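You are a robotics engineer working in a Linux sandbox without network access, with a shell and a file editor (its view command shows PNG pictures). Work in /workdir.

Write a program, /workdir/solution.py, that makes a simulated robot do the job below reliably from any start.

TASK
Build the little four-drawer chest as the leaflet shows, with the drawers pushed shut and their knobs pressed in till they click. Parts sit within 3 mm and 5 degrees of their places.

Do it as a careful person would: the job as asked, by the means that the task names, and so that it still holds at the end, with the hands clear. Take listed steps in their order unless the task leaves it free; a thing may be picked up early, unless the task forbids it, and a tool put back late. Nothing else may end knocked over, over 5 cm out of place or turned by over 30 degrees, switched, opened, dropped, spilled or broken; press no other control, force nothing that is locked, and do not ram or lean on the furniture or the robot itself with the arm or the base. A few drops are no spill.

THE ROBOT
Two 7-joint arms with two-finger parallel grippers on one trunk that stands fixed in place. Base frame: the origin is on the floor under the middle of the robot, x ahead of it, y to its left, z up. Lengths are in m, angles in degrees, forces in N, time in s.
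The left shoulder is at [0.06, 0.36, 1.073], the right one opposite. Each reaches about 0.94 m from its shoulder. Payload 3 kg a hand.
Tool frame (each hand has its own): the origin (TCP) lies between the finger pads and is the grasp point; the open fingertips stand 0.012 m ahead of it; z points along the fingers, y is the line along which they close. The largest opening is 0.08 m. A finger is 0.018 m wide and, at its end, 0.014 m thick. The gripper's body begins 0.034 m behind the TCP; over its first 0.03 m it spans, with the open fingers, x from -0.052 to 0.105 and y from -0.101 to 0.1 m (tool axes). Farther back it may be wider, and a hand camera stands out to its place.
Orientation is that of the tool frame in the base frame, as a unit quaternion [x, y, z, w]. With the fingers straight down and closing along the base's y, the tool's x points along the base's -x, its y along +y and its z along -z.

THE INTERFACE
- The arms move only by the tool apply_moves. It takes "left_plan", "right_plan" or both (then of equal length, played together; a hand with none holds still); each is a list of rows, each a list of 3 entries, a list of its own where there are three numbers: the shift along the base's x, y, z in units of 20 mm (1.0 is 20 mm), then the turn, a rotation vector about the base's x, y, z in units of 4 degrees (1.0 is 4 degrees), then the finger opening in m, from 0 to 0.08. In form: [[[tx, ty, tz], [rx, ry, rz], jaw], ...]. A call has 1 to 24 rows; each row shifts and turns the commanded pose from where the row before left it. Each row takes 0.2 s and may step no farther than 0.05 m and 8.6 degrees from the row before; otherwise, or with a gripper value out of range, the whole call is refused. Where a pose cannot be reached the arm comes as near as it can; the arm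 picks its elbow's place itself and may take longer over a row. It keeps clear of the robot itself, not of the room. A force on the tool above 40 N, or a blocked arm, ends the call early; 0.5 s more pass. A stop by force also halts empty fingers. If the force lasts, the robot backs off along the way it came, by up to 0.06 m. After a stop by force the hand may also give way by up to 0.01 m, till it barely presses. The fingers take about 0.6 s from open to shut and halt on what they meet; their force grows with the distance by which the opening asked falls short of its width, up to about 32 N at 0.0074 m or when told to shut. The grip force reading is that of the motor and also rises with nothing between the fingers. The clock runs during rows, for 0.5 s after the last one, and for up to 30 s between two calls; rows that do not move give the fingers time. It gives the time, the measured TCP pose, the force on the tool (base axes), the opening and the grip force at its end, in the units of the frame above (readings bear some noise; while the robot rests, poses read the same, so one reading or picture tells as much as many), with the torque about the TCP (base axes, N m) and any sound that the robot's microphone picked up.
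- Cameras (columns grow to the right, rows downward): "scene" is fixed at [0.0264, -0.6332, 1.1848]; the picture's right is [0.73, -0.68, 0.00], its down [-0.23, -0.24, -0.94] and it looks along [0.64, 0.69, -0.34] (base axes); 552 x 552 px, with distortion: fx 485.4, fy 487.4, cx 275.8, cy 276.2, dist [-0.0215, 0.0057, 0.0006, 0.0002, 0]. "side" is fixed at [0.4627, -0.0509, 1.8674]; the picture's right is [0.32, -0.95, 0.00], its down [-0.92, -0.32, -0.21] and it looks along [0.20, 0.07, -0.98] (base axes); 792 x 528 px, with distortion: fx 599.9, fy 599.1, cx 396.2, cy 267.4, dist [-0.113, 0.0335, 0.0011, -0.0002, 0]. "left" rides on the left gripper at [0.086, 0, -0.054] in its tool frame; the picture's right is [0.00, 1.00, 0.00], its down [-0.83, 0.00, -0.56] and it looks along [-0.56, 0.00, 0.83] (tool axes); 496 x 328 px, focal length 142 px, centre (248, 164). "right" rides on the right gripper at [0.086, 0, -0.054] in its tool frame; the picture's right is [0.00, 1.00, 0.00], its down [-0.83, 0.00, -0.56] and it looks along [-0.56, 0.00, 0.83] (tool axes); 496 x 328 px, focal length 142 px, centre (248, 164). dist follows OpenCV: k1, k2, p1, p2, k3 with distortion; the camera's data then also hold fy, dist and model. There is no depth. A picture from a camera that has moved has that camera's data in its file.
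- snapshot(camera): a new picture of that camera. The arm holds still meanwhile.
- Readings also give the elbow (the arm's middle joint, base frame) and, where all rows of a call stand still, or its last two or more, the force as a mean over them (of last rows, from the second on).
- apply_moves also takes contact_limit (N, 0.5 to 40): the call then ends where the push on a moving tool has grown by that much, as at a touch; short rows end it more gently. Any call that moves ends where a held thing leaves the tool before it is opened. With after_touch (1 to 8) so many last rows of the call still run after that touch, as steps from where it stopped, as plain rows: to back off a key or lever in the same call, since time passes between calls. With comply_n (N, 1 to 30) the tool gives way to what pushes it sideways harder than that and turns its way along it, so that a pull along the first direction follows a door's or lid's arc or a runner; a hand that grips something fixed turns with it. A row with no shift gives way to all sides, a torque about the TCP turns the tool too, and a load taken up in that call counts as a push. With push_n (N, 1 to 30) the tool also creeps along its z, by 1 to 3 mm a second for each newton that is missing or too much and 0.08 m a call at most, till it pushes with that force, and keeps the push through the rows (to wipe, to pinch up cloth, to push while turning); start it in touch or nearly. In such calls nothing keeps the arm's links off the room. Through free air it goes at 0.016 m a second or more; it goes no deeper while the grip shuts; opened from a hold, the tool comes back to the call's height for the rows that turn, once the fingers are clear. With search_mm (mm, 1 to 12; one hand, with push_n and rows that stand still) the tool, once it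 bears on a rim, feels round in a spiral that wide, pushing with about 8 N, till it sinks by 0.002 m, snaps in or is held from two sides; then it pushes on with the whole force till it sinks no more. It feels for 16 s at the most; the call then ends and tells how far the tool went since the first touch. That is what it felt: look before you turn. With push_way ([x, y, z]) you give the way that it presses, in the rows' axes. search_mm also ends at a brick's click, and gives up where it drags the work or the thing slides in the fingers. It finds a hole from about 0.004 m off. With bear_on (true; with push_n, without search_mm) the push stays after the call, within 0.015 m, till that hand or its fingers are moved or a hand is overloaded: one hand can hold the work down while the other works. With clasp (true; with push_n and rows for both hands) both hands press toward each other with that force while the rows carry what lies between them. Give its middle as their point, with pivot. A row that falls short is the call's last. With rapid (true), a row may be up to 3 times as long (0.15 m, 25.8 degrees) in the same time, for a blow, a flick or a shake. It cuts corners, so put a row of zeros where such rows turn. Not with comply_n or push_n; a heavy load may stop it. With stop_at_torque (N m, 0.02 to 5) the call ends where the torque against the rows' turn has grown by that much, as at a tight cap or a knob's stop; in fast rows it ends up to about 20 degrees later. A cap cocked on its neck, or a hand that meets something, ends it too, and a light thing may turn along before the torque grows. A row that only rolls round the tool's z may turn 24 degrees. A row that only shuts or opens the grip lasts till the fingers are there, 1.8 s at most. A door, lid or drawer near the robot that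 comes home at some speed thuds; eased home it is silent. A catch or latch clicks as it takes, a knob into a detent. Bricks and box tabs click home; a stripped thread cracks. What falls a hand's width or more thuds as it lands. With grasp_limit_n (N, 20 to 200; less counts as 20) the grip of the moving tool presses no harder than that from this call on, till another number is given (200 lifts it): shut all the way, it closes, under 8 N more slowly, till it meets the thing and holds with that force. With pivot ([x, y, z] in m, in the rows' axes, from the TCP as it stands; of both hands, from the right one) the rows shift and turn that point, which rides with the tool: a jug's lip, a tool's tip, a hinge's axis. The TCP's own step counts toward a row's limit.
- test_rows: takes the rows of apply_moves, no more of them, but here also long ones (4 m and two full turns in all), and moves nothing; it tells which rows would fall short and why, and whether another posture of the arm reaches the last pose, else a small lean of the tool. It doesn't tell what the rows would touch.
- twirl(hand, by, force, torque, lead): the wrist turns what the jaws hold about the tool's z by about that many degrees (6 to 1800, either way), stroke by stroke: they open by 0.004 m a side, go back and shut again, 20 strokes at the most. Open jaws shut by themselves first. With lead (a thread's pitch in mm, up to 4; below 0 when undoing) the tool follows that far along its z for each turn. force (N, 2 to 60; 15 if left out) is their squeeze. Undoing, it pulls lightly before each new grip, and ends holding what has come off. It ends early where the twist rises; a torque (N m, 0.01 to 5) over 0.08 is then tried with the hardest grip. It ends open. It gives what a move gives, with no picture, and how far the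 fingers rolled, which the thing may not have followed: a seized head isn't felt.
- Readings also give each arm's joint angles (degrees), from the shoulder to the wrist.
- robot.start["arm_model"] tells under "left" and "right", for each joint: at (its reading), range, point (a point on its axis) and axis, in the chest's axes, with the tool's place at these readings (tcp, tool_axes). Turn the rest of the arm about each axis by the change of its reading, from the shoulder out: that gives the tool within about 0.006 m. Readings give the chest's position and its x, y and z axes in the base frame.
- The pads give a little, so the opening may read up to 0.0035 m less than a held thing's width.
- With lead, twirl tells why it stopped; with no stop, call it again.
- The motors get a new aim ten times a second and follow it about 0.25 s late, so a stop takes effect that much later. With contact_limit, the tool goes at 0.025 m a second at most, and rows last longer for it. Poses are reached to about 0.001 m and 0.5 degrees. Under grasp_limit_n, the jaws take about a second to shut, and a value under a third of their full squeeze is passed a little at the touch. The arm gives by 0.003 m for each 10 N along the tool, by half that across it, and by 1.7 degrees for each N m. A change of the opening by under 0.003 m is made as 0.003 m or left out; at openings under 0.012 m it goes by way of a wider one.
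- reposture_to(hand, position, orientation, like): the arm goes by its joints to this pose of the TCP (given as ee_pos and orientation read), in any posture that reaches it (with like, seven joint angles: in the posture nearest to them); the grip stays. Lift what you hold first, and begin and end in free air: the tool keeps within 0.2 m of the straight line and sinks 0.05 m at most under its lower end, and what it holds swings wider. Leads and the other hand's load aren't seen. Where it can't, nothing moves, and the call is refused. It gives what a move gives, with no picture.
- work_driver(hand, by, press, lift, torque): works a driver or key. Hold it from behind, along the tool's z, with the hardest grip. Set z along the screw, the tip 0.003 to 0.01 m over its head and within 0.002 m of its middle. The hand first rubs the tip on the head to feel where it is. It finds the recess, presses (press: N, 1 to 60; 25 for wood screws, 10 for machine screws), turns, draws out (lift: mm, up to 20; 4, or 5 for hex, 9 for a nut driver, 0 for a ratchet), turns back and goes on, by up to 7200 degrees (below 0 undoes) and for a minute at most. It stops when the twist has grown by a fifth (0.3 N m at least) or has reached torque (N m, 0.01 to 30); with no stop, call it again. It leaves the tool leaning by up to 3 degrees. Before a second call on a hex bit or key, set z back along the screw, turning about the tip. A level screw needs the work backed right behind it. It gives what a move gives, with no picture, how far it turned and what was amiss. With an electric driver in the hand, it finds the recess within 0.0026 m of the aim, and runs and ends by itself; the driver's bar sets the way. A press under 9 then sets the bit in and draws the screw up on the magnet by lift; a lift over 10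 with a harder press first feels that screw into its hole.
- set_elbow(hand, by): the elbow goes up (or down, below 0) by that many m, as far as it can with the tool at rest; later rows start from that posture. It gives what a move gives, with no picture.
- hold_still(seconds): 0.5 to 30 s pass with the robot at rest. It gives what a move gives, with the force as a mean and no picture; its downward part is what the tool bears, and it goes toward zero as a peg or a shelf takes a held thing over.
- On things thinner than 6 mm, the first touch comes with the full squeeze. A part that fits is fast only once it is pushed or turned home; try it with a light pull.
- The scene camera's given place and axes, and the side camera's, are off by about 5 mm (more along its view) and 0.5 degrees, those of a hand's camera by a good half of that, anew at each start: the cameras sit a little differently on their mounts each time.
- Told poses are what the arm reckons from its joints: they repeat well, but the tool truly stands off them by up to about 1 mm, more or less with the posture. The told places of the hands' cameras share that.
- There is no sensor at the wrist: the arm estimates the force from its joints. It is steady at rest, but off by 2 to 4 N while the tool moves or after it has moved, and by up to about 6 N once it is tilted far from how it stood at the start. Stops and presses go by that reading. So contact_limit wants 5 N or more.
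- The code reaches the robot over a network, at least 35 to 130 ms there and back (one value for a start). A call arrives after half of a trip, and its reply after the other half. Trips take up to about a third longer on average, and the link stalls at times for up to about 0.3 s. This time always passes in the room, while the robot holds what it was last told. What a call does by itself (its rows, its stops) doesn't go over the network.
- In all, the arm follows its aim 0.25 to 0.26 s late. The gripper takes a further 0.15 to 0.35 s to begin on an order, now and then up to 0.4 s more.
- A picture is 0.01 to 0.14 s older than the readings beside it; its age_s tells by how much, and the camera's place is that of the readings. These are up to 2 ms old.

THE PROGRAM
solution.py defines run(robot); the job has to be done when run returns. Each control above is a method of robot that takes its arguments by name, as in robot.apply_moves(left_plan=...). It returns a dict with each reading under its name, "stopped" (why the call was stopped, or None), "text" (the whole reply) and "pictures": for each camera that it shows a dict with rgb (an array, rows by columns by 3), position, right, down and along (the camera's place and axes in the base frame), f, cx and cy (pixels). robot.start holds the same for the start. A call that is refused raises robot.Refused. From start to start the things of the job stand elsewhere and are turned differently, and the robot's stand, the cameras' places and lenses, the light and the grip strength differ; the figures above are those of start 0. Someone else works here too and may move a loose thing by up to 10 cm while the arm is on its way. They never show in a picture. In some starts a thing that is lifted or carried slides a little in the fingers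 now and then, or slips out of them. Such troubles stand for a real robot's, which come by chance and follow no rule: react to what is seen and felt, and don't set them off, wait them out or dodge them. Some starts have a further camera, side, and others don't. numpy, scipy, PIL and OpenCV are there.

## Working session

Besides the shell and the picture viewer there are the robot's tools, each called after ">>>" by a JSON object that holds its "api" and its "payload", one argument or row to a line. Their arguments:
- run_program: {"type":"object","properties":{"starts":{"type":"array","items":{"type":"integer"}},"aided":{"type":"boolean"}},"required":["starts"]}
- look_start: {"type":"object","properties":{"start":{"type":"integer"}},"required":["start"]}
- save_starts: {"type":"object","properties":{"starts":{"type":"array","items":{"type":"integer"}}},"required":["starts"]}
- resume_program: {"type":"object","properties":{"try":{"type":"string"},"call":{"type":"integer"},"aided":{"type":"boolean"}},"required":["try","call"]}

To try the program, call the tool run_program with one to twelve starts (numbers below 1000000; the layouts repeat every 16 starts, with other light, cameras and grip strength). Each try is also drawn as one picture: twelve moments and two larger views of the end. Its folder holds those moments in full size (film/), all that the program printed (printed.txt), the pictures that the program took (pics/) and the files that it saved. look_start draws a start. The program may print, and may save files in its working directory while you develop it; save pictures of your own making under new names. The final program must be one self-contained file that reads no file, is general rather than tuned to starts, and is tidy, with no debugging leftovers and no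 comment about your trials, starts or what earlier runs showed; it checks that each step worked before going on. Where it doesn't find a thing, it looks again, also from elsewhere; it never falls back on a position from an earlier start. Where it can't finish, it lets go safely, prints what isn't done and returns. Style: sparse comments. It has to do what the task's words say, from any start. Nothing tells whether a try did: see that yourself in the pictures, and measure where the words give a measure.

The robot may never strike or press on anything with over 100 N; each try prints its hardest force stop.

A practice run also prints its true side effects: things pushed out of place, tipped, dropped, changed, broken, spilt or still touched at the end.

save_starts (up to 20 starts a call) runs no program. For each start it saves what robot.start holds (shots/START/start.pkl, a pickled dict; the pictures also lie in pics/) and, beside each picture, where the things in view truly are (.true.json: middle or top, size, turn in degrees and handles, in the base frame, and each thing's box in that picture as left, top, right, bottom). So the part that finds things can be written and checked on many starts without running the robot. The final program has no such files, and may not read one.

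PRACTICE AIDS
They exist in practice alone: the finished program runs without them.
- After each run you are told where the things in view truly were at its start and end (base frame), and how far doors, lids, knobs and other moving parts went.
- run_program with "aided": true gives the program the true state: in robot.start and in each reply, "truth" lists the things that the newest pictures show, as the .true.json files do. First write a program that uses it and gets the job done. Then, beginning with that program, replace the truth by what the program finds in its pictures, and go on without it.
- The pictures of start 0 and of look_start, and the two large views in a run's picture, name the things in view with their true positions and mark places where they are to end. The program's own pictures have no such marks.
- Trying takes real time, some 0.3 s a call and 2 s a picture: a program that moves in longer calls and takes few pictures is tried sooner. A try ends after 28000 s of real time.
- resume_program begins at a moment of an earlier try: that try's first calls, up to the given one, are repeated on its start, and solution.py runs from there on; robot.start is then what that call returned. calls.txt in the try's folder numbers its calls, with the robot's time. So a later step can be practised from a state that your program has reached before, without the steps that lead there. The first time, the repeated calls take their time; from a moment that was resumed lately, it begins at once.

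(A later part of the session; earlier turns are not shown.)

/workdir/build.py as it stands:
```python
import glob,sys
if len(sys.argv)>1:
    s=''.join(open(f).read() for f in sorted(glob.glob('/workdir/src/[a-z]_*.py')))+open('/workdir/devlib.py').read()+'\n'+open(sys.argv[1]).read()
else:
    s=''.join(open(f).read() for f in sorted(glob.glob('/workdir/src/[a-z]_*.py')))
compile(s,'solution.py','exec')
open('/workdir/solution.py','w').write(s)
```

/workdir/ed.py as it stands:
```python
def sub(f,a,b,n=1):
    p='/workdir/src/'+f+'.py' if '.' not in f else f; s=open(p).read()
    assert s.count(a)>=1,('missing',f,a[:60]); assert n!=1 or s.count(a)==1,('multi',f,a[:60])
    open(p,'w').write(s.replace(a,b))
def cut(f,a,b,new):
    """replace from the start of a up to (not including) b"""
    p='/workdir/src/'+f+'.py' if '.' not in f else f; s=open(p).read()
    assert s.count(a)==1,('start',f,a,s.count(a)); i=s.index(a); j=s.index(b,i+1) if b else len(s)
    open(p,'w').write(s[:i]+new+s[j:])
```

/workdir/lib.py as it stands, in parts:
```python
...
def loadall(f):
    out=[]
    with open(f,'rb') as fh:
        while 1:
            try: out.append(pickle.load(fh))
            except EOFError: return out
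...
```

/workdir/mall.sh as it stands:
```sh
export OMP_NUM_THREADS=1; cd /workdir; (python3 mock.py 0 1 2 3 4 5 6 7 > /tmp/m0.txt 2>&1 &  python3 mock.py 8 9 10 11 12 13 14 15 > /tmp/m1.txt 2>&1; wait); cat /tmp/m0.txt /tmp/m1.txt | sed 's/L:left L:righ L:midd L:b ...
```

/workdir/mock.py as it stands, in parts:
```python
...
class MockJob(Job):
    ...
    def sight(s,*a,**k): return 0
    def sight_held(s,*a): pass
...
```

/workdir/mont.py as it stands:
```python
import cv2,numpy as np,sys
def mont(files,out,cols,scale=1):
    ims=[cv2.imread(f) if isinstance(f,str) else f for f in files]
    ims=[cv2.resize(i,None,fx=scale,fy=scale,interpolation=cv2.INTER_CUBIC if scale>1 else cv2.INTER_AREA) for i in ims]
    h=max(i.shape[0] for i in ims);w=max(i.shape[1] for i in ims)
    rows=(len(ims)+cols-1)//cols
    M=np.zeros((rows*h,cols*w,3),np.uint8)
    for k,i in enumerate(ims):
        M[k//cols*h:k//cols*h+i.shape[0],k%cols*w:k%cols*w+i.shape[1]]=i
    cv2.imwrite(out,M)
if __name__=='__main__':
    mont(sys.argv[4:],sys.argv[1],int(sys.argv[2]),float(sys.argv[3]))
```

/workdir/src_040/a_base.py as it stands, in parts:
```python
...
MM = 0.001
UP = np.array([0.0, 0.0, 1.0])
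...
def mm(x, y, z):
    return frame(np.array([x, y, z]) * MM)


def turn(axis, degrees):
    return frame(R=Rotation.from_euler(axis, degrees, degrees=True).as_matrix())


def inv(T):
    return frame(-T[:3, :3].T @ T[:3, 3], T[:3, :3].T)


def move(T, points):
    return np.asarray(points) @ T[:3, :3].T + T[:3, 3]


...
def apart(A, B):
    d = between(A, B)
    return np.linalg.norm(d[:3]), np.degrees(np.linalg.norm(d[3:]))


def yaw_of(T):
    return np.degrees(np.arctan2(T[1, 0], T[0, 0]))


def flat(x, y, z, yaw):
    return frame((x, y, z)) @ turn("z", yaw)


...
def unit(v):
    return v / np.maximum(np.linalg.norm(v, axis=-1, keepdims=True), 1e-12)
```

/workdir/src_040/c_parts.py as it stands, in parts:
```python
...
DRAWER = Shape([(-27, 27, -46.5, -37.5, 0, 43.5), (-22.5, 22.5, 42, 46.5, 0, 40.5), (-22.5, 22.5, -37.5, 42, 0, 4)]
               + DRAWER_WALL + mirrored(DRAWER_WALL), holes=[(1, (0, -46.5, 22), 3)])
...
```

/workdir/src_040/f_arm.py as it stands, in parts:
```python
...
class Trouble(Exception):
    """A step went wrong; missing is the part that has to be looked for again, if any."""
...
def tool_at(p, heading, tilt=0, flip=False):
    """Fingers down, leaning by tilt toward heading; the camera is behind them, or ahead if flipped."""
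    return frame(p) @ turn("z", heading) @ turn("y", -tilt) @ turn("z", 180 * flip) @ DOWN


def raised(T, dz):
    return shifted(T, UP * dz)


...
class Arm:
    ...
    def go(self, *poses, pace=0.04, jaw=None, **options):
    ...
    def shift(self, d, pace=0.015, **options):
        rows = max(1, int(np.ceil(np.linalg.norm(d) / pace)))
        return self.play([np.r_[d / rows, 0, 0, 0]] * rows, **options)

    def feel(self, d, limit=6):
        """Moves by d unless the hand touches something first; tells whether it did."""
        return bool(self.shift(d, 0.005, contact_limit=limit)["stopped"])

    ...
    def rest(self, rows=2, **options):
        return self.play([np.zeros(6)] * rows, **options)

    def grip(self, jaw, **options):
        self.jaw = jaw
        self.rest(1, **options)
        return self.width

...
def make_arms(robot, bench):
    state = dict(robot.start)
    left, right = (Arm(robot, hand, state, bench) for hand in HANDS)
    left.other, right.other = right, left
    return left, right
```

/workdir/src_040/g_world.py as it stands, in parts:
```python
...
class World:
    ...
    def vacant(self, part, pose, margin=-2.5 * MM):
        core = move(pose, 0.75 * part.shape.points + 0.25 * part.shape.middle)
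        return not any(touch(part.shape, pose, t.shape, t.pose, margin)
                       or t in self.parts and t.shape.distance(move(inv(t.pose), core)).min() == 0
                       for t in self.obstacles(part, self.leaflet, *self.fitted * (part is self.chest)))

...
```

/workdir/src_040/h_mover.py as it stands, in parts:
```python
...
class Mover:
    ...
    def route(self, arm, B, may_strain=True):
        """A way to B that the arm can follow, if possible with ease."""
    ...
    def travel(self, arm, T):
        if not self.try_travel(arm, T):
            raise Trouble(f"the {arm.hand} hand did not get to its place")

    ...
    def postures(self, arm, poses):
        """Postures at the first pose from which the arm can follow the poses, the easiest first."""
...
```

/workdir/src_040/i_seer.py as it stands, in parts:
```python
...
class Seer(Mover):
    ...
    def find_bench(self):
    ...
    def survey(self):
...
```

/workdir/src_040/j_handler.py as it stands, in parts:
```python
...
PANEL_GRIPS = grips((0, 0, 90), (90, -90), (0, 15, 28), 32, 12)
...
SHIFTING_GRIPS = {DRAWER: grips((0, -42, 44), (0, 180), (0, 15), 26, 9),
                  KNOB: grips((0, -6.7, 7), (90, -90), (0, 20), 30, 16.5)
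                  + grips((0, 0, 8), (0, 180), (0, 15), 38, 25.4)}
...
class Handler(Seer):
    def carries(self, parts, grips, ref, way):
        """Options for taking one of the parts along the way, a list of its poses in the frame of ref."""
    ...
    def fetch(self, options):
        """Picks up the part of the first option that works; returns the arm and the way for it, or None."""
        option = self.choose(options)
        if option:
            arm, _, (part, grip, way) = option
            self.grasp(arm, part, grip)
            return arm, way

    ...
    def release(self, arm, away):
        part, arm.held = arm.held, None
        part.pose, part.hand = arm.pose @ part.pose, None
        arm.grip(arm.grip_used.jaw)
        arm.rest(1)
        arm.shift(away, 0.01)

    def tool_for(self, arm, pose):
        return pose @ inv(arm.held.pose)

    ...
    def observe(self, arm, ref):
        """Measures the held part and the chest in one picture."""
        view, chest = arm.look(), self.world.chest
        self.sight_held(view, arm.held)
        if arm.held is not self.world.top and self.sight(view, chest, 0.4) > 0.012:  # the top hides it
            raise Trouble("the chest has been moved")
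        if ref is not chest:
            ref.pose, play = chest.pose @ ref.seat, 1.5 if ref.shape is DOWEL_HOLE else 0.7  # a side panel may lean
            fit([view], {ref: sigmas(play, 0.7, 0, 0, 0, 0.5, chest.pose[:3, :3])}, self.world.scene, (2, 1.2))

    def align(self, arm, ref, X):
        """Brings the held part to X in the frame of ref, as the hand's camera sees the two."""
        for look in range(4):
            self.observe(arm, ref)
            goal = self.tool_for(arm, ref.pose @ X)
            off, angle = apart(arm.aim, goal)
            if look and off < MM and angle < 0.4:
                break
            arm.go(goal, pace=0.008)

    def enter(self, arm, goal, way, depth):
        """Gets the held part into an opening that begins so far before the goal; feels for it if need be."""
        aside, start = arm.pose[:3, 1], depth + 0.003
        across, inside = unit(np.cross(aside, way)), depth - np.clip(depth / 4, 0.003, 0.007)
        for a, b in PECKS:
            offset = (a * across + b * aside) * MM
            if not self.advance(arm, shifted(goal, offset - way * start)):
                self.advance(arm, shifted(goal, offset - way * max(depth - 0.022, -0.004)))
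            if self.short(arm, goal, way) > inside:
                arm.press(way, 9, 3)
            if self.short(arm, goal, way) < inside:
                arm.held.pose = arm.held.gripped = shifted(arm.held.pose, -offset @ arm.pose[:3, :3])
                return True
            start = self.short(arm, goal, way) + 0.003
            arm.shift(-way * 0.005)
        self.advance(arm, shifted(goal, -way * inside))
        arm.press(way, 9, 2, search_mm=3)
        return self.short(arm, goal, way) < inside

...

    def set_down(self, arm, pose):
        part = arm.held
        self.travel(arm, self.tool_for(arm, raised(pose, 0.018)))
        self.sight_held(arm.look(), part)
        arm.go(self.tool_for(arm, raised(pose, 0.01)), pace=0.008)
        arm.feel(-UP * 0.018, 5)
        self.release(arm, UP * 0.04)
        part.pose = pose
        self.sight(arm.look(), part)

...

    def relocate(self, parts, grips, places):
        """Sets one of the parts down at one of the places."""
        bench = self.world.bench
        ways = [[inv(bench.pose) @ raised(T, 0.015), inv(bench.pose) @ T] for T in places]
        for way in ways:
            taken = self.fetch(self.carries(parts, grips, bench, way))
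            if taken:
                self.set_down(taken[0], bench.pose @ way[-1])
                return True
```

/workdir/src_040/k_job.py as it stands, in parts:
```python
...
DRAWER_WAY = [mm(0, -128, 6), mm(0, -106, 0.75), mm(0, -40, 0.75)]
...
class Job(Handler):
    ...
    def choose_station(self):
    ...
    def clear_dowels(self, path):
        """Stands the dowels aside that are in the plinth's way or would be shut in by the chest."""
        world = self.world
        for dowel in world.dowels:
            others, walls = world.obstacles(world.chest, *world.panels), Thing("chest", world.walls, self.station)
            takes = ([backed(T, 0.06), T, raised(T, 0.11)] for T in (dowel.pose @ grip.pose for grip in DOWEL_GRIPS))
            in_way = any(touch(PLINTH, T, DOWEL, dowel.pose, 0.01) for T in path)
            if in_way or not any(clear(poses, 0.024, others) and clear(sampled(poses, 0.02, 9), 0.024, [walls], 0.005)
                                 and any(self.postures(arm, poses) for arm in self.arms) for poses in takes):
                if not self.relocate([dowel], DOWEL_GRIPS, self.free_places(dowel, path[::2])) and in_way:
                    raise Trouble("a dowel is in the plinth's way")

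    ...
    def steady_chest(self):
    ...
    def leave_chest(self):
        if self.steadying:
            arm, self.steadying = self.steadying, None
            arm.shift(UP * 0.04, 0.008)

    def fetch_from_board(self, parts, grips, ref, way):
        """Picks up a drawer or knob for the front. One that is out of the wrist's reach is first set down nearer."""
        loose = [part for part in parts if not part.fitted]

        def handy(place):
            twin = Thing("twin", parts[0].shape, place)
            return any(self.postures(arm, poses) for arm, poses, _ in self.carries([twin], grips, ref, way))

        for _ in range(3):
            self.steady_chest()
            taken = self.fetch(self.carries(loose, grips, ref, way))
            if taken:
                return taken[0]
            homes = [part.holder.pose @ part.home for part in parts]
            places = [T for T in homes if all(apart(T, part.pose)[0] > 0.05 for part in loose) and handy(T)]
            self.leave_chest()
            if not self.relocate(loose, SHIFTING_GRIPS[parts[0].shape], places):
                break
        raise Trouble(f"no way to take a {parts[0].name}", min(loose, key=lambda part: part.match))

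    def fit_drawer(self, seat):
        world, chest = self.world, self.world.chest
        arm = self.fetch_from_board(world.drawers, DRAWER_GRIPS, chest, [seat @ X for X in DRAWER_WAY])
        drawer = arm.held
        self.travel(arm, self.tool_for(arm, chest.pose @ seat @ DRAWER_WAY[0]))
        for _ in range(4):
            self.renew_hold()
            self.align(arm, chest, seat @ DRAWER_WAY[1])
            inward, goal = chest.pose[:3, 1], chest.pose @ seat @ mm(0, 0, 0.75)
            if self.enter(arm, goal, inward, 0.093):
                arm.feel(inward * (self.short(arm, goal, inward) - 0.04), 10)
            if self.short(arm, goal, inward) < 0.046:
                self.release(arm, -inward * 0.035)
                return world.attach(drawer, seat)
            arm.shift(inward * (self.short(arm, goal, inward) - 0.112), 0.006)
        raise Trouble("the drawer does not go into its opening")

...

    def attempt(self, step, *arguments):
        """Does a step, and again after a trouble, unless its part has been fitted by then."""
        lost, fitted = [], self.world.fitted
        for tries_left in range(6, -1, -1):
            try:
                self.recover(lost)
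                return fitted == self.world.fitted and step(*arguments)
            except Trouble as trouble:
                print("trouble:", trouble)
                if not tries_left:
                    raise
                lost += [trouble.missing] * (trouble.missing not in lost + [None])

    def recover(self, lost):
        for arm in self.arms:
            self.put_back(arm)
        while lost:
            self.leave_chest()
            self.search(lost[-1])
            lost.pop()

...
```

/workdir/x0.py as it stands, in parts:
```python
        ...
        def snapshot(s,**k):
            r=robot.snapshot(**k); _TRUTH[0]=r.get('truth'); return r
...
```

```bash
cd /workdir && python3 - <<'EOF'
from ed import *
cut('src/j_handler.py','    def align','    def enter','''    def align(self, arm, ref, X, standoff=None):
        """Brings the held part to X in the frame of ref, as the hand's camera sees the two."""
        for look in range(4):
            self.observe(arm, ref)
            goal = self.tool_for(arm, ref.pose @ X)
            off, angle = apart(arm.aim, goal)
            if look and off < MM and angle < 0.4:
                break
            if standoff is not None and (off > 4 * MM or angle > 2):
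                arm.go(self.tool_for(arm, ref.pose @ standoff), pace=0.008)
            arm.go(goal, pace=0.008)

''')
sub('src/j_handler.py','''        self.sight_held(view, arm.held)
        if arm.held is not''','''        self.sight_held(view, arm.held)
        if arm.held.shape is DRAWER and (arm.grip_used.pose @ arm.held.pose)[2, 3] < -6 * MM:
            raise Trouble("the drawer has slid to the fingertips")
        if arm.held is not''')
cut('src/j_handler.py','    def set_down','    def relocate','''    def set_down(self, arm, pose, height=0.018):
        """Sets the held part down by feel, from so high over its place."""
        part = arm.held
        self.travel(arm, self.tool_for(arm, raised(pose, height)))
        self.sight_held(arm.look(), part)
        arm.go(self.tool_for(arm, raised(pose, height)), pace=0.008)
        arm.feel(-UP * (height + 0.008), 5)
        self.release(arm, UP * 0.04)
        part.pose = pose
        self.sight(arm.look(), part)

    def put_back(self, arm):
        """Returns what the hand holds to where it was taken, else sets it down on what is below."""
        part = arm.held
        if part and self.route(arm, self.tool_for(arm, raised(part.origin, 0.06))):
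            self.set_down(arm, part.origin, 0.06)
        elif part:
            arm.feel(-UP * (move(arm.pose @ part.pose, part.shape.points)[:, 2].min() - self.world.level + 0.005), 5)
            self.release(arm, UP * 0.04)
            raise Trouble(f"the {part.name} could not be put back", part)

''')
cut('src/k_job.py','    def fetch_from_board','    def fit_drawer','''    def fetch_from_board(self, parts, grips, ref, way):
        """Picks up a drawer or knob for the front. One that is out of the wrist's reach is first set down nearer."""
        loose, homes = [part for part in parts if not part.fitted], [part.holder.pose @ part.home for part in parts]

        def handy(part, place):
            here, part.pose = part.pose, place
            good = (apart(here, place)[0] > 0.005 and self.world.vacant(part, raised(place, 2 * MM), 0)
                    and any(self.postures(arm, poses) for arm, poses, _ in self.carries([part], grips, ref, way)))
            part.pose = here
            return good

        for _ in range(3):
            self.steady_chest()
            taken = self.fetch(self.carries(loose, grips, ref, way))
            if taken:
                return taken[0]
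            self.leave_chest()
            if not any(self.relocate(part, SHIFTING_GRIPS[part.shape], (T for T in homes if handy(part, T)))
                       for part in loose):
                break
        raise Trouble(f"no way to take a {parts[0].name}", min(loose, key=lambda part: part.match))

''')
cut('src/j_handler.py','    def relocate',None,'''    def relocate(self, part, grips, places):
        """Sets the part down at the first of the places that an arm can take it to."""
        bench = self.world.bench
        for T in places:
            taken = self.fetch(self.carries([part], grips, bench, [inv(bench.pose) @ X for X in (raised(T, 0.015), T)]))
            if taken:
                self.set_down(taken[0], T)
                return True
''')
sub('src/k_job.py','self.relocate([dowel],','self.relocate(dowel,')
sub('src/k_job.py','self.align(arm, chest, seat @ DRAWER_WAY[1])','self.align(arm, chest, seat @ DRAWER_WAY[1], seat @ DRAWER_WAY[0])')
EOF
sed -i 's/def set_down(s,arm,pose): s.note(.down.); super().set_down(arm,pose)/def set_down(s,*a): s.note("down"); super().set_down(*a)/' mock.py; cat src/b_shapes.py; cat x1.py | head -40; cat devlib.py
```

```text
# ---------------------------------------------------------------- shapes

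class Shape:
    """Boxes (x0, x1, y0, y1, z0, z1), rods and hole rims (axis, centre, radius[, half length]), bare lines. In mm."""

    def __init__(self, boxes=(), rods=(), holes=(), wires=(), step=2.0):
        self.given_rods, self.given_holes = rods, holes
        self.boxes = np.array(boxes, float).reshape(-1, 3, 2) * MM
        self.rods = [(a, np.array(c) * MM, r * MM, h * MM) for a, c, r, h in rods]
        lines = self._box_edges(step * MM)
        for axis, centre, radius, half in self.rods:
            for sign in (-1, 1):
                end = np.eye(3)[axis] * sign
                lines.append(self._ring(axis, centre + end * half, radius, end, 1))
        for axis, centre, radius in holes:
            centre, side = np.array(centre) * MM, np.eye(3)[axis]
            out = -side if self.holds(centre[None] + side * 2e-4)[0] else side
            lines.append(self._ring(axis, centre, radius * MM, out, 0))
        for a, b in np.array(wires) * MM:
            lines.append((np.linspace(a, b, 8), np.tile(unit(b - a), (8, 1)), np.zeros((8, 3))))
        self.points, self.tangents, self.outward = (np.vstack([l[i] for l in lines]) for i in range(3))
        self.line = np.concatenate([np.full(len(l[0]), i) for i, l in enumerate(lines)])
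        self.low, self.high = self.points.min(0), self.points.max(0)
        halves = [(c, np.where(np.arange(3) == a, h, r)) for a, c, r, h in self.rods]
        self.solids = np.vstack([self.boxes] + [np.c_[c - h, c + h][None] for c, h in halves])
        self.middle, self.radius = (self.low + self.high) / 2, np.linalg.norm(self.high - self.low) / 2

    @staticmethod
    def _ring(axis, centre, radius, end, bulge):
        a = np.linspace(0, 2 * np.pi, 24, endpoint=False)[:, None]
        u, v = np.eye(3)[(axis + 1) % 3], np.eye(3)[(axis + 2) % 3]
        radial = np.cos(a) * u + np.sin(a) * v
        return centre + radius * radial, np.cos(a) * v - np.sin(a) * u, end + bulge * radial

    def _box_edges(self, step):
        spans = {}
        for box, axis in itertools.product(self.boxes, range(3)):
            for a, b in itertools.product(box[(axis + 1) % 3], box[(axis + 2) % 3]):
                spans.setdefault((axis, round(a, 6), round(b, 6)), []).extend(box[axis])
        lines = []
        for (axis, a, b), ends in spans.items():
            t, u, v = np.eye(3)[[axis, (axis + 1) % 3, (axis + 2) % 3]]
            count = max(1, int(round((max(ends) - min(ends)) / step)))
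            along = min(ends) + (np.arange(count) + 0.503) / count * (max(ends) - min(ends))
            points = along[:, None] * t + a * u + b * v
            corners = np.array([u + v, u - v, v - u, -u - v])
            filled = np.array([self.holds(points + 5e-5 * c) for c in corners]).T
            keep = filled.sum(1) % 2 == 1
            if keep.any():
                lines.append((points[keep], np.tile(t, (keep.sum(), 1)), -(filled @ corners)[keep]))
        return lines

    def holds(self, points):
        p = points[:, None]
        return ((p > self.boxes[..., 0]) & (p < self.boxes[..., 1])).all(2).any(1)

    def near(self, points, margin):
        p = points[((points > self.low - margin) & (points < self.high + margin)).all(1)][:, None]
        return ((p > self.solids[..., 0] - margin) & (p < self.solids[..., 1] + margin)).all(2).any()

    def distance(self, points):
        """From points to the shape's bounding box."""
        return np.linalg.norm(points - np.clip(points, self.low, self.high), axis=-1)

    def outline(self, eye):
        """Edge samples as seen from eye: the fixed ones and the rods' two sides."""
        parts = [(self.points, self.tangents, self.outward, self.line)]
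        for i, (axis, centre, radius, half) in enumerate(self.rods):
            t = np.eye(3)[axis]
            across = (eye - centre) * (1 - t)
            lean = min(radius / np.linalg.norm(across), 1.0)
            along = np.linspace(-half, half, max(3, int(2 * half / MM)))[1:-1, None] * t
            for sign in (-1, 1):
                out = lean * unit(across) + sign * np.sqrt(1 - lean ** 2) * np.cross(t, unit(across))
                parts.append((centre + radius * out + along, np.tile(t, (len(along), 1)),
                              np.tile(out, (len(along), 1)), np.full(len(along), 900 + 2 * i + (sign > 0))))
        return [np.concatenate(column) for column in zip(*parts)]

    def hides(self, eye, points):
        hidden = boxes_hide(self.boxes, eye, points)
        for axis, centre, radius, half in self.rods:
            side = np.arange(3) != axis
            o, d = eye - centre, points - eye + 1e-12
            a, b = (d[:, side] ** 2).sum(1), d[:, side] @ o[side]
            root = np.sqrt(np.maximum(b * b - a * (o[side] @ o[side] - radius ** 2), 0))
            caps = (np.array([[-half], [half]]) - o[axis]) / d[:, axis]
            near, far = np.maximum((-b - root) / a, caps.min(0)), np.minimum((root - b) / a, caps.max(0))
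            hidden |= (near < far) & (near < 1) & (far > 0)
        return hidden


def boxes_hide(boxes, eye, points):
    t = (boxes[None] - eye[:, None]) / (points - eye + 1e-12)[:, None, :, None]
    near, far = np.minimum(t[..., 0], t[..., 1]).max(2), np.maximum(t[..., 0], t[..., 1]).min(2)
    return ((near < far) & (near < 1) & (far > 0)).any(1)


def touch(a, A, b, B, margin=0.0):
    """Whether shape a at pose A comes within margin of shape b at pose B."""
    X = inv(A) @ B
    if a.distance(move(X, b.middle)) > b.radius + 2 * abs(margin):
        return False
    return a.near(move(X, b.points), margin) or b.near(move(inv(X), a.points), margin)


def mirrored(boxes):
    return [(-b[1], -b[0]) + tuple(b[2:]) for b in boxes]


def joined(members, step=2.0):
    """One shape of several, each given with a pose that is square to the axes."""
    boxes, rods, holes = [], [], []
    for shape, T in members:
        boxes += [np.sort(move(T, box.T), 0).T.ravel().round(6) / MM for box in shape.boxes]
        for kept, given in ((rods, shape.given_rods), (holes, shape.given_holes)):
            kept += [(np.abs(T[:3, axis]).argmax(), move(T, np.array(centre) * MM) / MM, *sizes)
                     for axis, centre, *sizes in given]
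    return Shape(boxes, rods, holes, step=step)

def run(robot):
    job=Job(robot); arm=job.arms[0]; rng=np.random.default_rng(1); log=[]
    for i in range(150):
        if len(log)>=70: break
        T=tool_at((rng.uniform(0.38,0.68),rng.uniform(0.05,0.4),rng.uniform(0.98,1.1)),rng.uniform(-60,60),rng.uniform(0,40))@turn('z',rng.uniform(-120,120))
        S=arm.steps([T],0.04)[:24]
        if not arm.can_follow(T): continue
        q=arm.joints; A=arm.pose
        r=arm.play(S); log.append((q,A,S,arm.joints,arm.pose,r['stopped']))
        if arm.chain.swing(arm.chain.forward(arm.joints[None])[2])[0]>0.1: arm.raise_elbow()
    pickle.dump((robot.start['arm_model'],robot.start['chest position'],robot.start['chest axes'],log),open('iklog.pkl','wb')); print(len(log))

import pickle
np.set_printoptions(suppress=True,linewidth=200)
def show(T):
    return '%s r%s'%(np.round(T[:3,3]*1000,1),np.round(Rotation.from_matrix(T[:3,:3]).as_euler('xyz',degrees=True),1))
def truth_things(truth):
    out=[]
    for t in [t for t in truth if 'foot_top_z' in t]:
        x,y,z=t['centre']; T=flat(x,y,t['foot_top_z'][0],t['yaw']); n=t['name']
        m={'chest plinth':(PLINTH,mm(0,0,0)),'left side panel':(LEFT_SIDE,mm(-3,0,0)),'right side panel':(RIGHT_SIDE,mm(3,0,0)),'middle panel':(MIDDLE,mm(0,0,0)),'back panel':(BACK,mm(0,0,0)),'dowel':(DOWEL,mm(0,0,0)),'chest top':(TOP,mm(0,0,0)),'small drawer':(DRAWER,mm(0,0,0)),'drawer knob':(KNOB,mm(0,0,10))}
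        if n in m: out.append(Thing(n,m[n][0],T@m[n][1]))
    return out
def tr(arm,name):
    return [(t['centre'],t['yaw'],t['tilt']) for t in arm.state['truth'] if t['name']==name]
def say(arm,tag,r=None):
    extra='' if r is None else ' | '.join(l for l in r['text'].split('\n') if not l.startswith(('left_','right_','chest','time_s','left joints','right joints')))
    print(tag,show(arm.pose),'F',arm.force,'M',arm.reading('torque'),'w',arm.width,extra)
_call=Arm.call
def _traced(self,control,**a):
    r=_call(self,control,**a)
    extra=' | '.join(l for l in r['text'].split('\n') if not l.startswith(('left_','right_','chest','time_s','left joints','right joints','stops so far')))
    opts={k:v for k,v in a.items() if not k.endswith('_plan') and k not in('like','orientation','position')}
    n=len(a.get(self.hand+'_plan',[]))
    with open('trace.txt','a') as f: f.write('%.1f %s %s n%d %s %s F%s w%.4f %s @e%s q%s\n'%(r['time_s'],self.hand[0],control[:5],n,opts or '',show(self.pose),self.force,self.width,extra[:200],np.round(self.reading('elbow')*100).astype(int).tolist(),np.round(np.degrees(self.joints)).astype(int).tolist()))
    return r
Arm.call=_traced
_LOG=[]
_View=View.__init__
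def _logged(self,picture,eye,jaw,other_tool=None):
    _View(self,picture,eye,jaw,other_tool)
    d={k:(np.asarray(v,np.uint8) if k=='rgb' else v) for k,v in picture.items()}
    with open('views.pkl','ab') as f: pickle.dump((eye.hand,d,jaw,other_tool,eye.pose),f)
View.__init__=_logged
```

```bash
cd /workdir && python3 - <<'EOF'
from lib import *
E=loadall('runs/040_start47/events.pkl')
print([t for t in E[-1]['truth'] if 'left side' in t['name']])
EOF
cat > x1.py <<'EOF'

def run(robot):
    job=Job(robot); W=job.world
    job.find_bench(); job.survey(); job.choose_station()
    panel=W.panels[0]; arm=job.arms[0]
    job.fetch(job.carries([panel],PANEL_GRIPS,W.bench,[inv(W.bench.pose)@raised(job.station,0.03)]))
    T=job.station@mm(40,0,0)@turn('y',-20)
    job.travel(arm,job.tool_for(arm,raised(T,0.012))); arm.feel(-UP*0.015)
    arm.held=None; panel.hand=None; panel.pose=None
    arm.grip(0.08); arm.shift(UP*0.1); arm.rest(5)
    def tru():
        r=robot.snapshot(camera='left'); return [t for t in r['truth'] if t['name']=='left side panel'][0]
    arm.go(tool_at(job.station[:3,3]+UP*0.16,0)); t=tru(); print({k:t[k] for k in t if k not in('box',)})
    c=np.array(t['centre']); yaw=yaw_of(job.station)
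    for chord in (60,):
        t=tru(); c=np.array(t['centre']); 
        P=flat(c[0],c[1],W.level,yaw)
        corner=move(P,(0.052,-0.053,0)); d=unit((P[:3,3]-corner)*(1,1,0))
        p=corner+d*(chord/2-9)*MM+UP*0.0145
        G=tool_at(p,np.degrees(np.arctan2(d[1],d[0])))
        arm.go(raised(G,0.04)); arm.go(G,pace=0.008); arm.grip(0); arm.rest(5); print('w',arm.width,tru()['centre'])
        arm.shift(UP*0.05,0.005); arm.rest(5); t=tru(); print('lifted w',arm.width,t['centre'],t.get('tilt'))
        arm.shift(UP*0.06,0.02); arm.rest(15); t=tru(); print('lifted w',arm.width,t['centre'],t.get('tilt'))
EOF
python3 build.py x1.py
```

```text
[{'name': 'left side panel', 'centre': [0.674, 0.374, 0.801], 'size': [0.018, 0.106, 0.104], 'yaw': -91.0, 'tilt': 0, 'foot_top_z': [0.749, 0.853]}]
```

>>> {"api": "run_program", "payload": {
  "starts": [0],
  "aided": true
}}

```text
start 0: the program crashed; ended at 100 s after 91 calls; force stops 0; side effects: cc left is still touched; picture: runs/041_start0/film.png
truly, at the start (base frame, m): chest plinth middle [0.708, 0.043, 0.751], turned 106.0 degrees; left side panel middle [0.637, 0.421, 0.801], turned -92.0 degrees; right side panel middle [0.632, 0.297, 0.801], turned -92.0 degrees; middle panel middle [0.632, 0.359, 0.801], turned -92.0 degrees; back panel middle [0.641, 0.218, 0.797], turned -2.0 degrees; dowel middle [0.738, 0.23, 0.764], turned -51.0 degrees; dowel middle [0.643, 0.185, 0.764], turned 33.0 degrees; chest top middle [0.83, 0.371, 0.768], turned 32.0 degrees; small drawer middle [0.782, -0.121, 0.771], turned -90.0 degrees; small drawer middle [0.782, -0.194, 0.771], turned -90.0 degrees; small drawer middle [0.782, -0.267, 0.771], turned -90.0 degrees; small drawer middle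 [0.782, -0.34, 0.771], turned -90.0 degrees; drawer knob middle [0.656, -0.12, 0.758], turned -90.0 degrees; drawer knob middle [0.656, -0.193, 0.758], turned -90.0 degrees; drawer knob middle [0.656, -0.266, 0.758], turned -90.0 degrees; drawer knob middle [0.656, -0.339, 0.758], turned -90.0 degrees
truly, at the end (base frame, m): chest plinth middle [0.708, 0.043, 0.751], turned 106.0 degrees; left side panel middle [0.68, 0.043, 0.814], turned -90.0 degrees; right side panel middle [0.632, 0.297, 0.801], turned -92.0 degrees; middle panel middle [0.632, 0.359, 0.801], turned -92.0 degrees; back panel middle [0.641, 0.218, 0.797], turned -2.0 degrees; dowel middle [0.738, 0.23, 0.764], turned -51.0 degrees; dowel middle [0.643, 0.185, 0.764], turned 33.0 degrees; chest top middle [0.83, 0.371, 0.768], turned 32.0 degrees; small drawer middle [0.782, -0.121, 0.771], turned -90.0 degrees; small drawer middle [0.782, -0.194, 0.771], turned -90.0 degrees; small drawer middle [0.782, -0.267, 0.771], turned -90.0 degrees; small drawer middle [0.782, -0.34, 0.771], turned -90.0 degrees; drawer knob middle [0.656, -0.12, 0.758], turned -90.0 degrees; drawer knob middle [0.656, -0.193, 0.758], turned -90.0 degrees; drawer knob middle [0.656, -0.266, 0.758], turned -90.0 degrees; drawer knob middle [0.656, -0.339, 0.758], turned -90.0 degrees
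Traceback (most recent call last):
  File "solution.py", line 2068, in run
    job.travel(arm,job.tool_for(arm,raised(T,0.012))); arm.feel(-UP*0.015)
    ~~~~~~~~~~^^^^^^^^^^^^^^^^^^^^^^^^^^^^^^^^^^^^^^^
  File "solution.py", line 1190, in travel
    raise Trouble(f"the {arm.hand} hand did not get to its place")
<run_path>.Trouble: the left hand did not get to its place
```

```bash
cd /workdir && cat > x1.py <<'EOF'

def run(robot):
    left,right=make_arms(robot,None); arm=left
    Arm.safe_rows=lambda s,steps:len(steps)
    def tru():
        r=robot.snapshot(camera='left'); return [t for t in r['truth'] if t['name']=='chest plinth'][0]
    arm.go(tool_at((0.66,0.06,0.93),0))
    for chord,dz in ((60,0.0185),(44,0.024)):
        t=tru(); c=np.array(t['centre']); P=flat(c[0],c[1],0.74,t['yaw'])
        sx,sy=min(((a,b) for a in (-1,1) for b in (-1,1)),key=lambda s:move(P,(s[0]*.092,s[1]*.072,0))@(1,-0.3,0))
        corner=move(P,(sx*0.092,sy*0.072,0)); d=P[:3,:3]@unit(np.array([-sx,-sy,0.]))
        p=corner+d*(chord/2-9)*MM+UP*dz
        G=tool_at(p,np.degrees(np.arctan2(d[1],d[0])))
        arm.go(raised(G,0.05),jaw=0.08); arm.go(G,pace=0.008); arm.grip(0); arm.rest(5); print('w',arm.width,c,tru()['centre'],arm.force)
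        arm.shift(UP*0.015,0.005); arm.rest(5); t=tru(); print('lifted w',arm.width,t['centre'],t.get('tilt'),arm.force)
        arm.shift(-UP*0.015,0.005); arm.grip(0.08); arm.shift(UP*0.1)
EOF
python3 build.py x1.py
```

```text
(no output)
```

>>> {"api": "run_program", "payload": {
  "starts": [0],
  "aided": true
}}

```text
start 0: the program ran to its end; ended at 32 s after 25 calls; force stops 0; side effects: none; picture: runs/042_start0/film.png
truly, at the start (base frame, m): chest plinth middle [0.708, 0.043, 0.751], turned 106.0 degrees; left side panel middle [0.637, 0.421, 0.801], turned -92.0 degrees; right side panel middle [0.632, 0.297, 0.801], turned -92.0 degrees; middle panel middle [0.632, 0.359, 0.801], turned -92.0 degrees; back panel middle [0.641, 0.218, 0.797], turned -2.0 degrees; dowel middle [0.738, 0.23, 0.764], turned -51.0 degrees; dowel middle [0.643, 0.185, 0.764], turned 33.0 degrees; chest top middle [0.83, 0.371, 0.768], turned 32.0 degrees; small drawer middle [0.782, -0.121, 0.771], turned -90.0 degrees; small drawer middle [0.782, -0.194, 0.771], turned -90.0 degrees; small drawer middle [0.782, -0.267, 0.771], turned -90.0 degrees; small drawer middle [0.782, -0.34, 0.771], turned -90.0 degrees; drawer knob middle [0.656, -0.12, 0.758], turned -90.0 degrees; drawer knob middle [0.656, -0.193, 0.758], turned -90.0 degrees; drawer knob middle [0.656, -0.266, 0.758], turned -90.0 degrees; drawer knob middle [0.656, -0.339, 0.758], turned -90.0 degrees
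truly, at the end (base frame, m): chest plinth middle [0.754, 0.016, 0.751], turned 105.0 degrees; left side panel middle [0.637, 0.421, 0.801], turned -92.0 degrees; right side panel middle [0.632, 0.297, 0.801], turned -92.0 degrees; middle panel middle [0.632, 0.359, 0.801], turned -92.0 degrees; back panel middle [0.641, 0.218, 0.797], turned -2.0 degrees; dowel middle [0.738, 0.23, 0.764], turned -51.0 degrees; dowel middle [0.643, 0.185, 0.764], turned 33.0 degrees; chest top middle [0.83, 0.371, 0.768], turned 32.0 degrees; small drawer middle [0.782, -0.121, 0.771], turned -90.0 degrees; small drawer middle [0.782, -0.194, 0.771], turned -90.0 degrees; small drawer middle [0.782, -0.267, 0.771], turned -90.0 degrees; small drawer middle [0.782, -0.34, 0.771], turned -90.0 degrees; drawer knob middle [0.657, -0.122, 0.758], turned -90.0 degrees; drawer knob middle [0.656, -0.194, 0.758], turned -90.0 degrees; drawer knob middle [0.656, -0.267, 0.758], turned -90.0 degrees; drawer knob middle [0.656, -0.341, 0.758], turned -90.0 degrees
w 0.0 [0.708 0.043 0.751] [0.735, 0.028, 0.751] [ 0.3  0.5 -1.7]
lifted w 0.0 [0.735, 0.028, 0.751] 0 [ 4.2  0.5 -1.3]
w 0.0 [0.735 0.028 0.751] [0.754, 0.016, 0.751] [ 2.8 -2.4 -0.8]
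lifted w 0.0 [0.754, 0.016, 0.751] 0 [ 2.4 -0.3  0.1]
```

```bash
cd /workdir && cat lib.py | head -60; python3 - <<'EOF'
from lib import *
from PIL import Image
ims=[]
for d,i0 in (('runs/040_start47',39),('runs/033_start27',27)):
    V=loadall(d+'/views.pkl')
    row=[V[i][1]['rgb'][:270][::-1,::-1] for i in (i0,i0+1,i0+2)]
    ims.append(np.hstack(row))
Image.fromarray(np.vstack(ims)).save('/tmp/a.png')
EOF
```

```text
import glob,pickle,json
exec(''.join(open(f).read() for f in sorted(glob.glob('/workdir/src/[a-z]_*.py'))))
from mont import mont
def overlay(v,things,scale=3,crop=None,scene=(),dots=True):
    im=np.clip(255*(v.rgb[:,:,::-1]/255.)**0.75,0,255).astype(np.uint8)
    im=cv2.resize(im,None,fx=scale,fy=scale,interpolation=cv2.INTER_CUBIC)
    allp=[]
    for t in things:
        if t.pose is None: continue
        P,px,n,l,_=v.edges(t,list(things)+list(scene),crowd=0)
        allp.append(px)
        if dots:
            for p in px: cv2.circle(im,tuple(np.round(((p+0.5)*scale-0.5)*16).astype(int)),12,(255,255,0),-1,cv2.LINE_AA,4)
    if crop=='auto':
        a=np.vstack(allp); crop=(max(0,a[:,0].min()-8),a[:,0].max()+8,max(0,a[:,1].min()-8),a[:,1].max()+8) if len(a) else None
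    if crop: im=im[int(crop[2]*scale):int(crop[3]*scale),int(crop[0]*scale):int(crop[1]*scale)]
    return np.ascontiguousarray(im[::-1,::-1])
def truth_things(truth):
    out=[]
    for t in [t for t in truth if 'foot_top_z' in t]:
        x,y,z=t['centre']; T=flat(x,y,t['foot_top_z'][0],t['yaw']); n=t['name']
        m={'chest plinth':(PLINTH,mm(0,0,0)),'left side panel':(LEFT_SIDE,mm(-3,0,0)),'right side panel':(RIGHT_SIDE,mm(3,0,0)),'middle panel':(MIDDLE,mm(0,0,0)),'back panel':(BACK,mm(0,0,0)),'dowel':(DOWEL,mm(0,0,0)),'chest top':(TOP,mm(0,0,0)),'small drawer':(DRAWER,mm(0,0,0)),'drawer knob':(KNOB,mm(0,0,10))}
        if n in m: out.append(Thing(n,m[n][0],T@m[n][1]))
    return out
def show(T): 
    return '%s r%s'%(np.round(T[:3,3]*1000,2),np.round(Rotation.from_matrix(T[:3,:3]).as_euler('xyz',degrees=True),2))
def loadlog(f):
    log=pickle.load(open(f,'rb')); eyes={h:Eye(h) for h in HANDS}
    views=[View(p,eyes[h],r[h+'_gripper_width']) for h,r,p,t in log]
    return log,eyes,views
np.set_printoptions(suppress=True,linewidth=160)
def loadfit(run):
    log,eyes,views=loadlog(run+'/log.pkl')
    th=truth_things(max([l[3] for l in log],key=len))
    E,Ps=pickle.load(open(run+'/fit.pkl','rb'))
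    for h in eyes: eyes[h].pose=E[h]
    for t,P in zip(th,Ps): t.pose=P
    return views,th
def fuse(pairs,ax,val,ur,vr,res=0.1,grid=5,dmax=0.2,scene=(),gamma=0.7):
    """pairs (view,thing); plane axis ax = val (mm) in the part's frame"""
    us=np.arange(ur[0],ur[1],res);vs=np.arange(vr[1],vr[0],-res)
    a,b=[i for i in range(3) if i!=ax]
    P=np.zeros((len(vs),len(us),3));P[...,a]=us[None];P[...,b]=vs[:,None];P[...,ax]=val
    S=np.zeros((len(vs),len(us),3));W=np.zeros((len(vs),len(us),1))+1e-9
    for v,t in pairs:
        T=v.placed(t); X=move(T,P*MM); d=X.mean((0,1))-v.camera[:3,3]; D=np.linalg.norm(d)
        if D>dmax: continue
        c=abs(T[:3,ax]@d/D)
        Xs=X[::5,::5]; m=v.sees(Xs.reshape(-1,3),scene).reshape(Xs.shape[:2])
        m=cv2.resize(m.astype(np.float32),X.shape[1::-1])[...,None]*(c/D**2)**3
        im=v.sample(v.project(X)); S+=im*m; W+=m
    im=np.clip(255*(np.clip(S/W,0,255)/255)**gamma,0,255).astype(np.uint8)[...,::-1].copy()
    for g in np.arange(np.ceil(ur[0]/grid),ur[1]/grid)*grid:
        x=int(round((g-ur[0])/res)); cv2.putText(im,str(int(g)),(x-8,12),0,0.35,(0,255,255))
        for h in np.arange(np.ceil(vr[0]/grid),vr[1]/grid)*grid: cv2.circle(im,(x,int(round((vr[1]-h)/res))),1,(255,255,0),-1)
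    for h in np.arange(np.ceil(vr[0]/grid),vr[1]/grid)*grid: cv2.putText(im,str(int(h)),(0,int(round((vr[1]-h)/res))+4),0,0.35,(0,255,255))
    return im
def loadpic(f,eye,jaw=0.08):
    d=json.load(open(f[:-4]+'.json')); d['rgb']=cv2.imread(f)[:,:,::-1]
    return View(d,eye,jaw)
```

View /tmp/a.png

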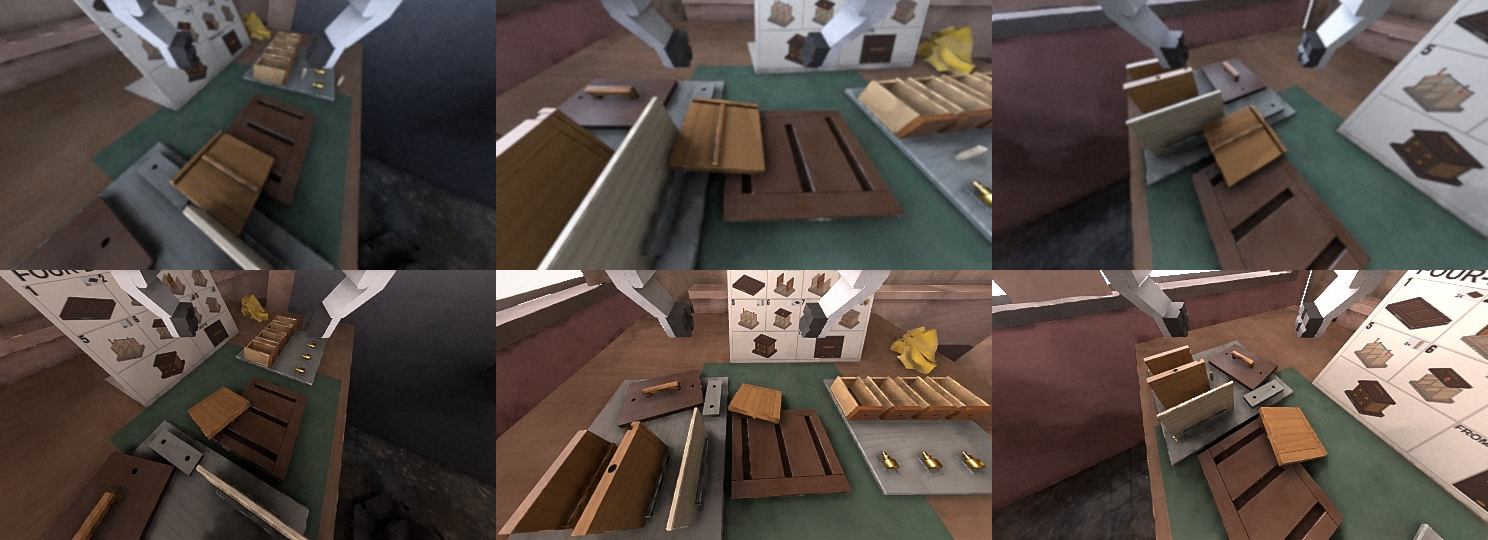

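```bash
cd /workdir && python3 - <<'EOF'
from ed import *
cut('src/k_job.py','    def attempt','    def recover','''    def attempt(self, step, *arguments):
        """Does a step, and again after a trouble, unless its part has been fitted by then."""
        lost, troubles, fitted = [], [], self.world.fitted
        while True:
            try:
                self.recover(lost)
                if fitted == self.world.fitted:
                    step(*arguments)
                return
            except Trouble as trouble:
                print("trouble:", trouble)
                troubles.append(str(trouble))
                if len(troubles) > 9 or troubles.count(troubles[-1]) > 3:
                    raise
                if trouble.missing and trouble.missing not in lost:
                    lost.append(trouble.missing)

''')
EOF
python3 build.py; sh mall.sh | cut -c1-250 | grep -i "troub\|short\|Error\|== 1 \|== 12"; python3 build.py x0.py
```

```text
== 1 station(100 8 20) 5.8s R:dowe* t0 down stroke(27) R:left R:righ R:midd R:back R:dowe t0 R:dowe t0 R:top hold(-65 45 t30) R:draw R:draw down hold(-65 45 t30) R:draw* R:draw down hold(-65 45 t30) R:draw* R:draw down hold(-65 45 t30) R:draw* R:knob
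== 12 L:dowe t20 down stroke(19) L:left L:righ L:midd R:back L:dowe t0 L:dowe t20 L:top H R:draw* R:draw R:draw down H R:draw R:draw down H R:draw R:knob R:knob* R:knob down H R:knob R:knob down H R:knob | sim 815 real 14
```

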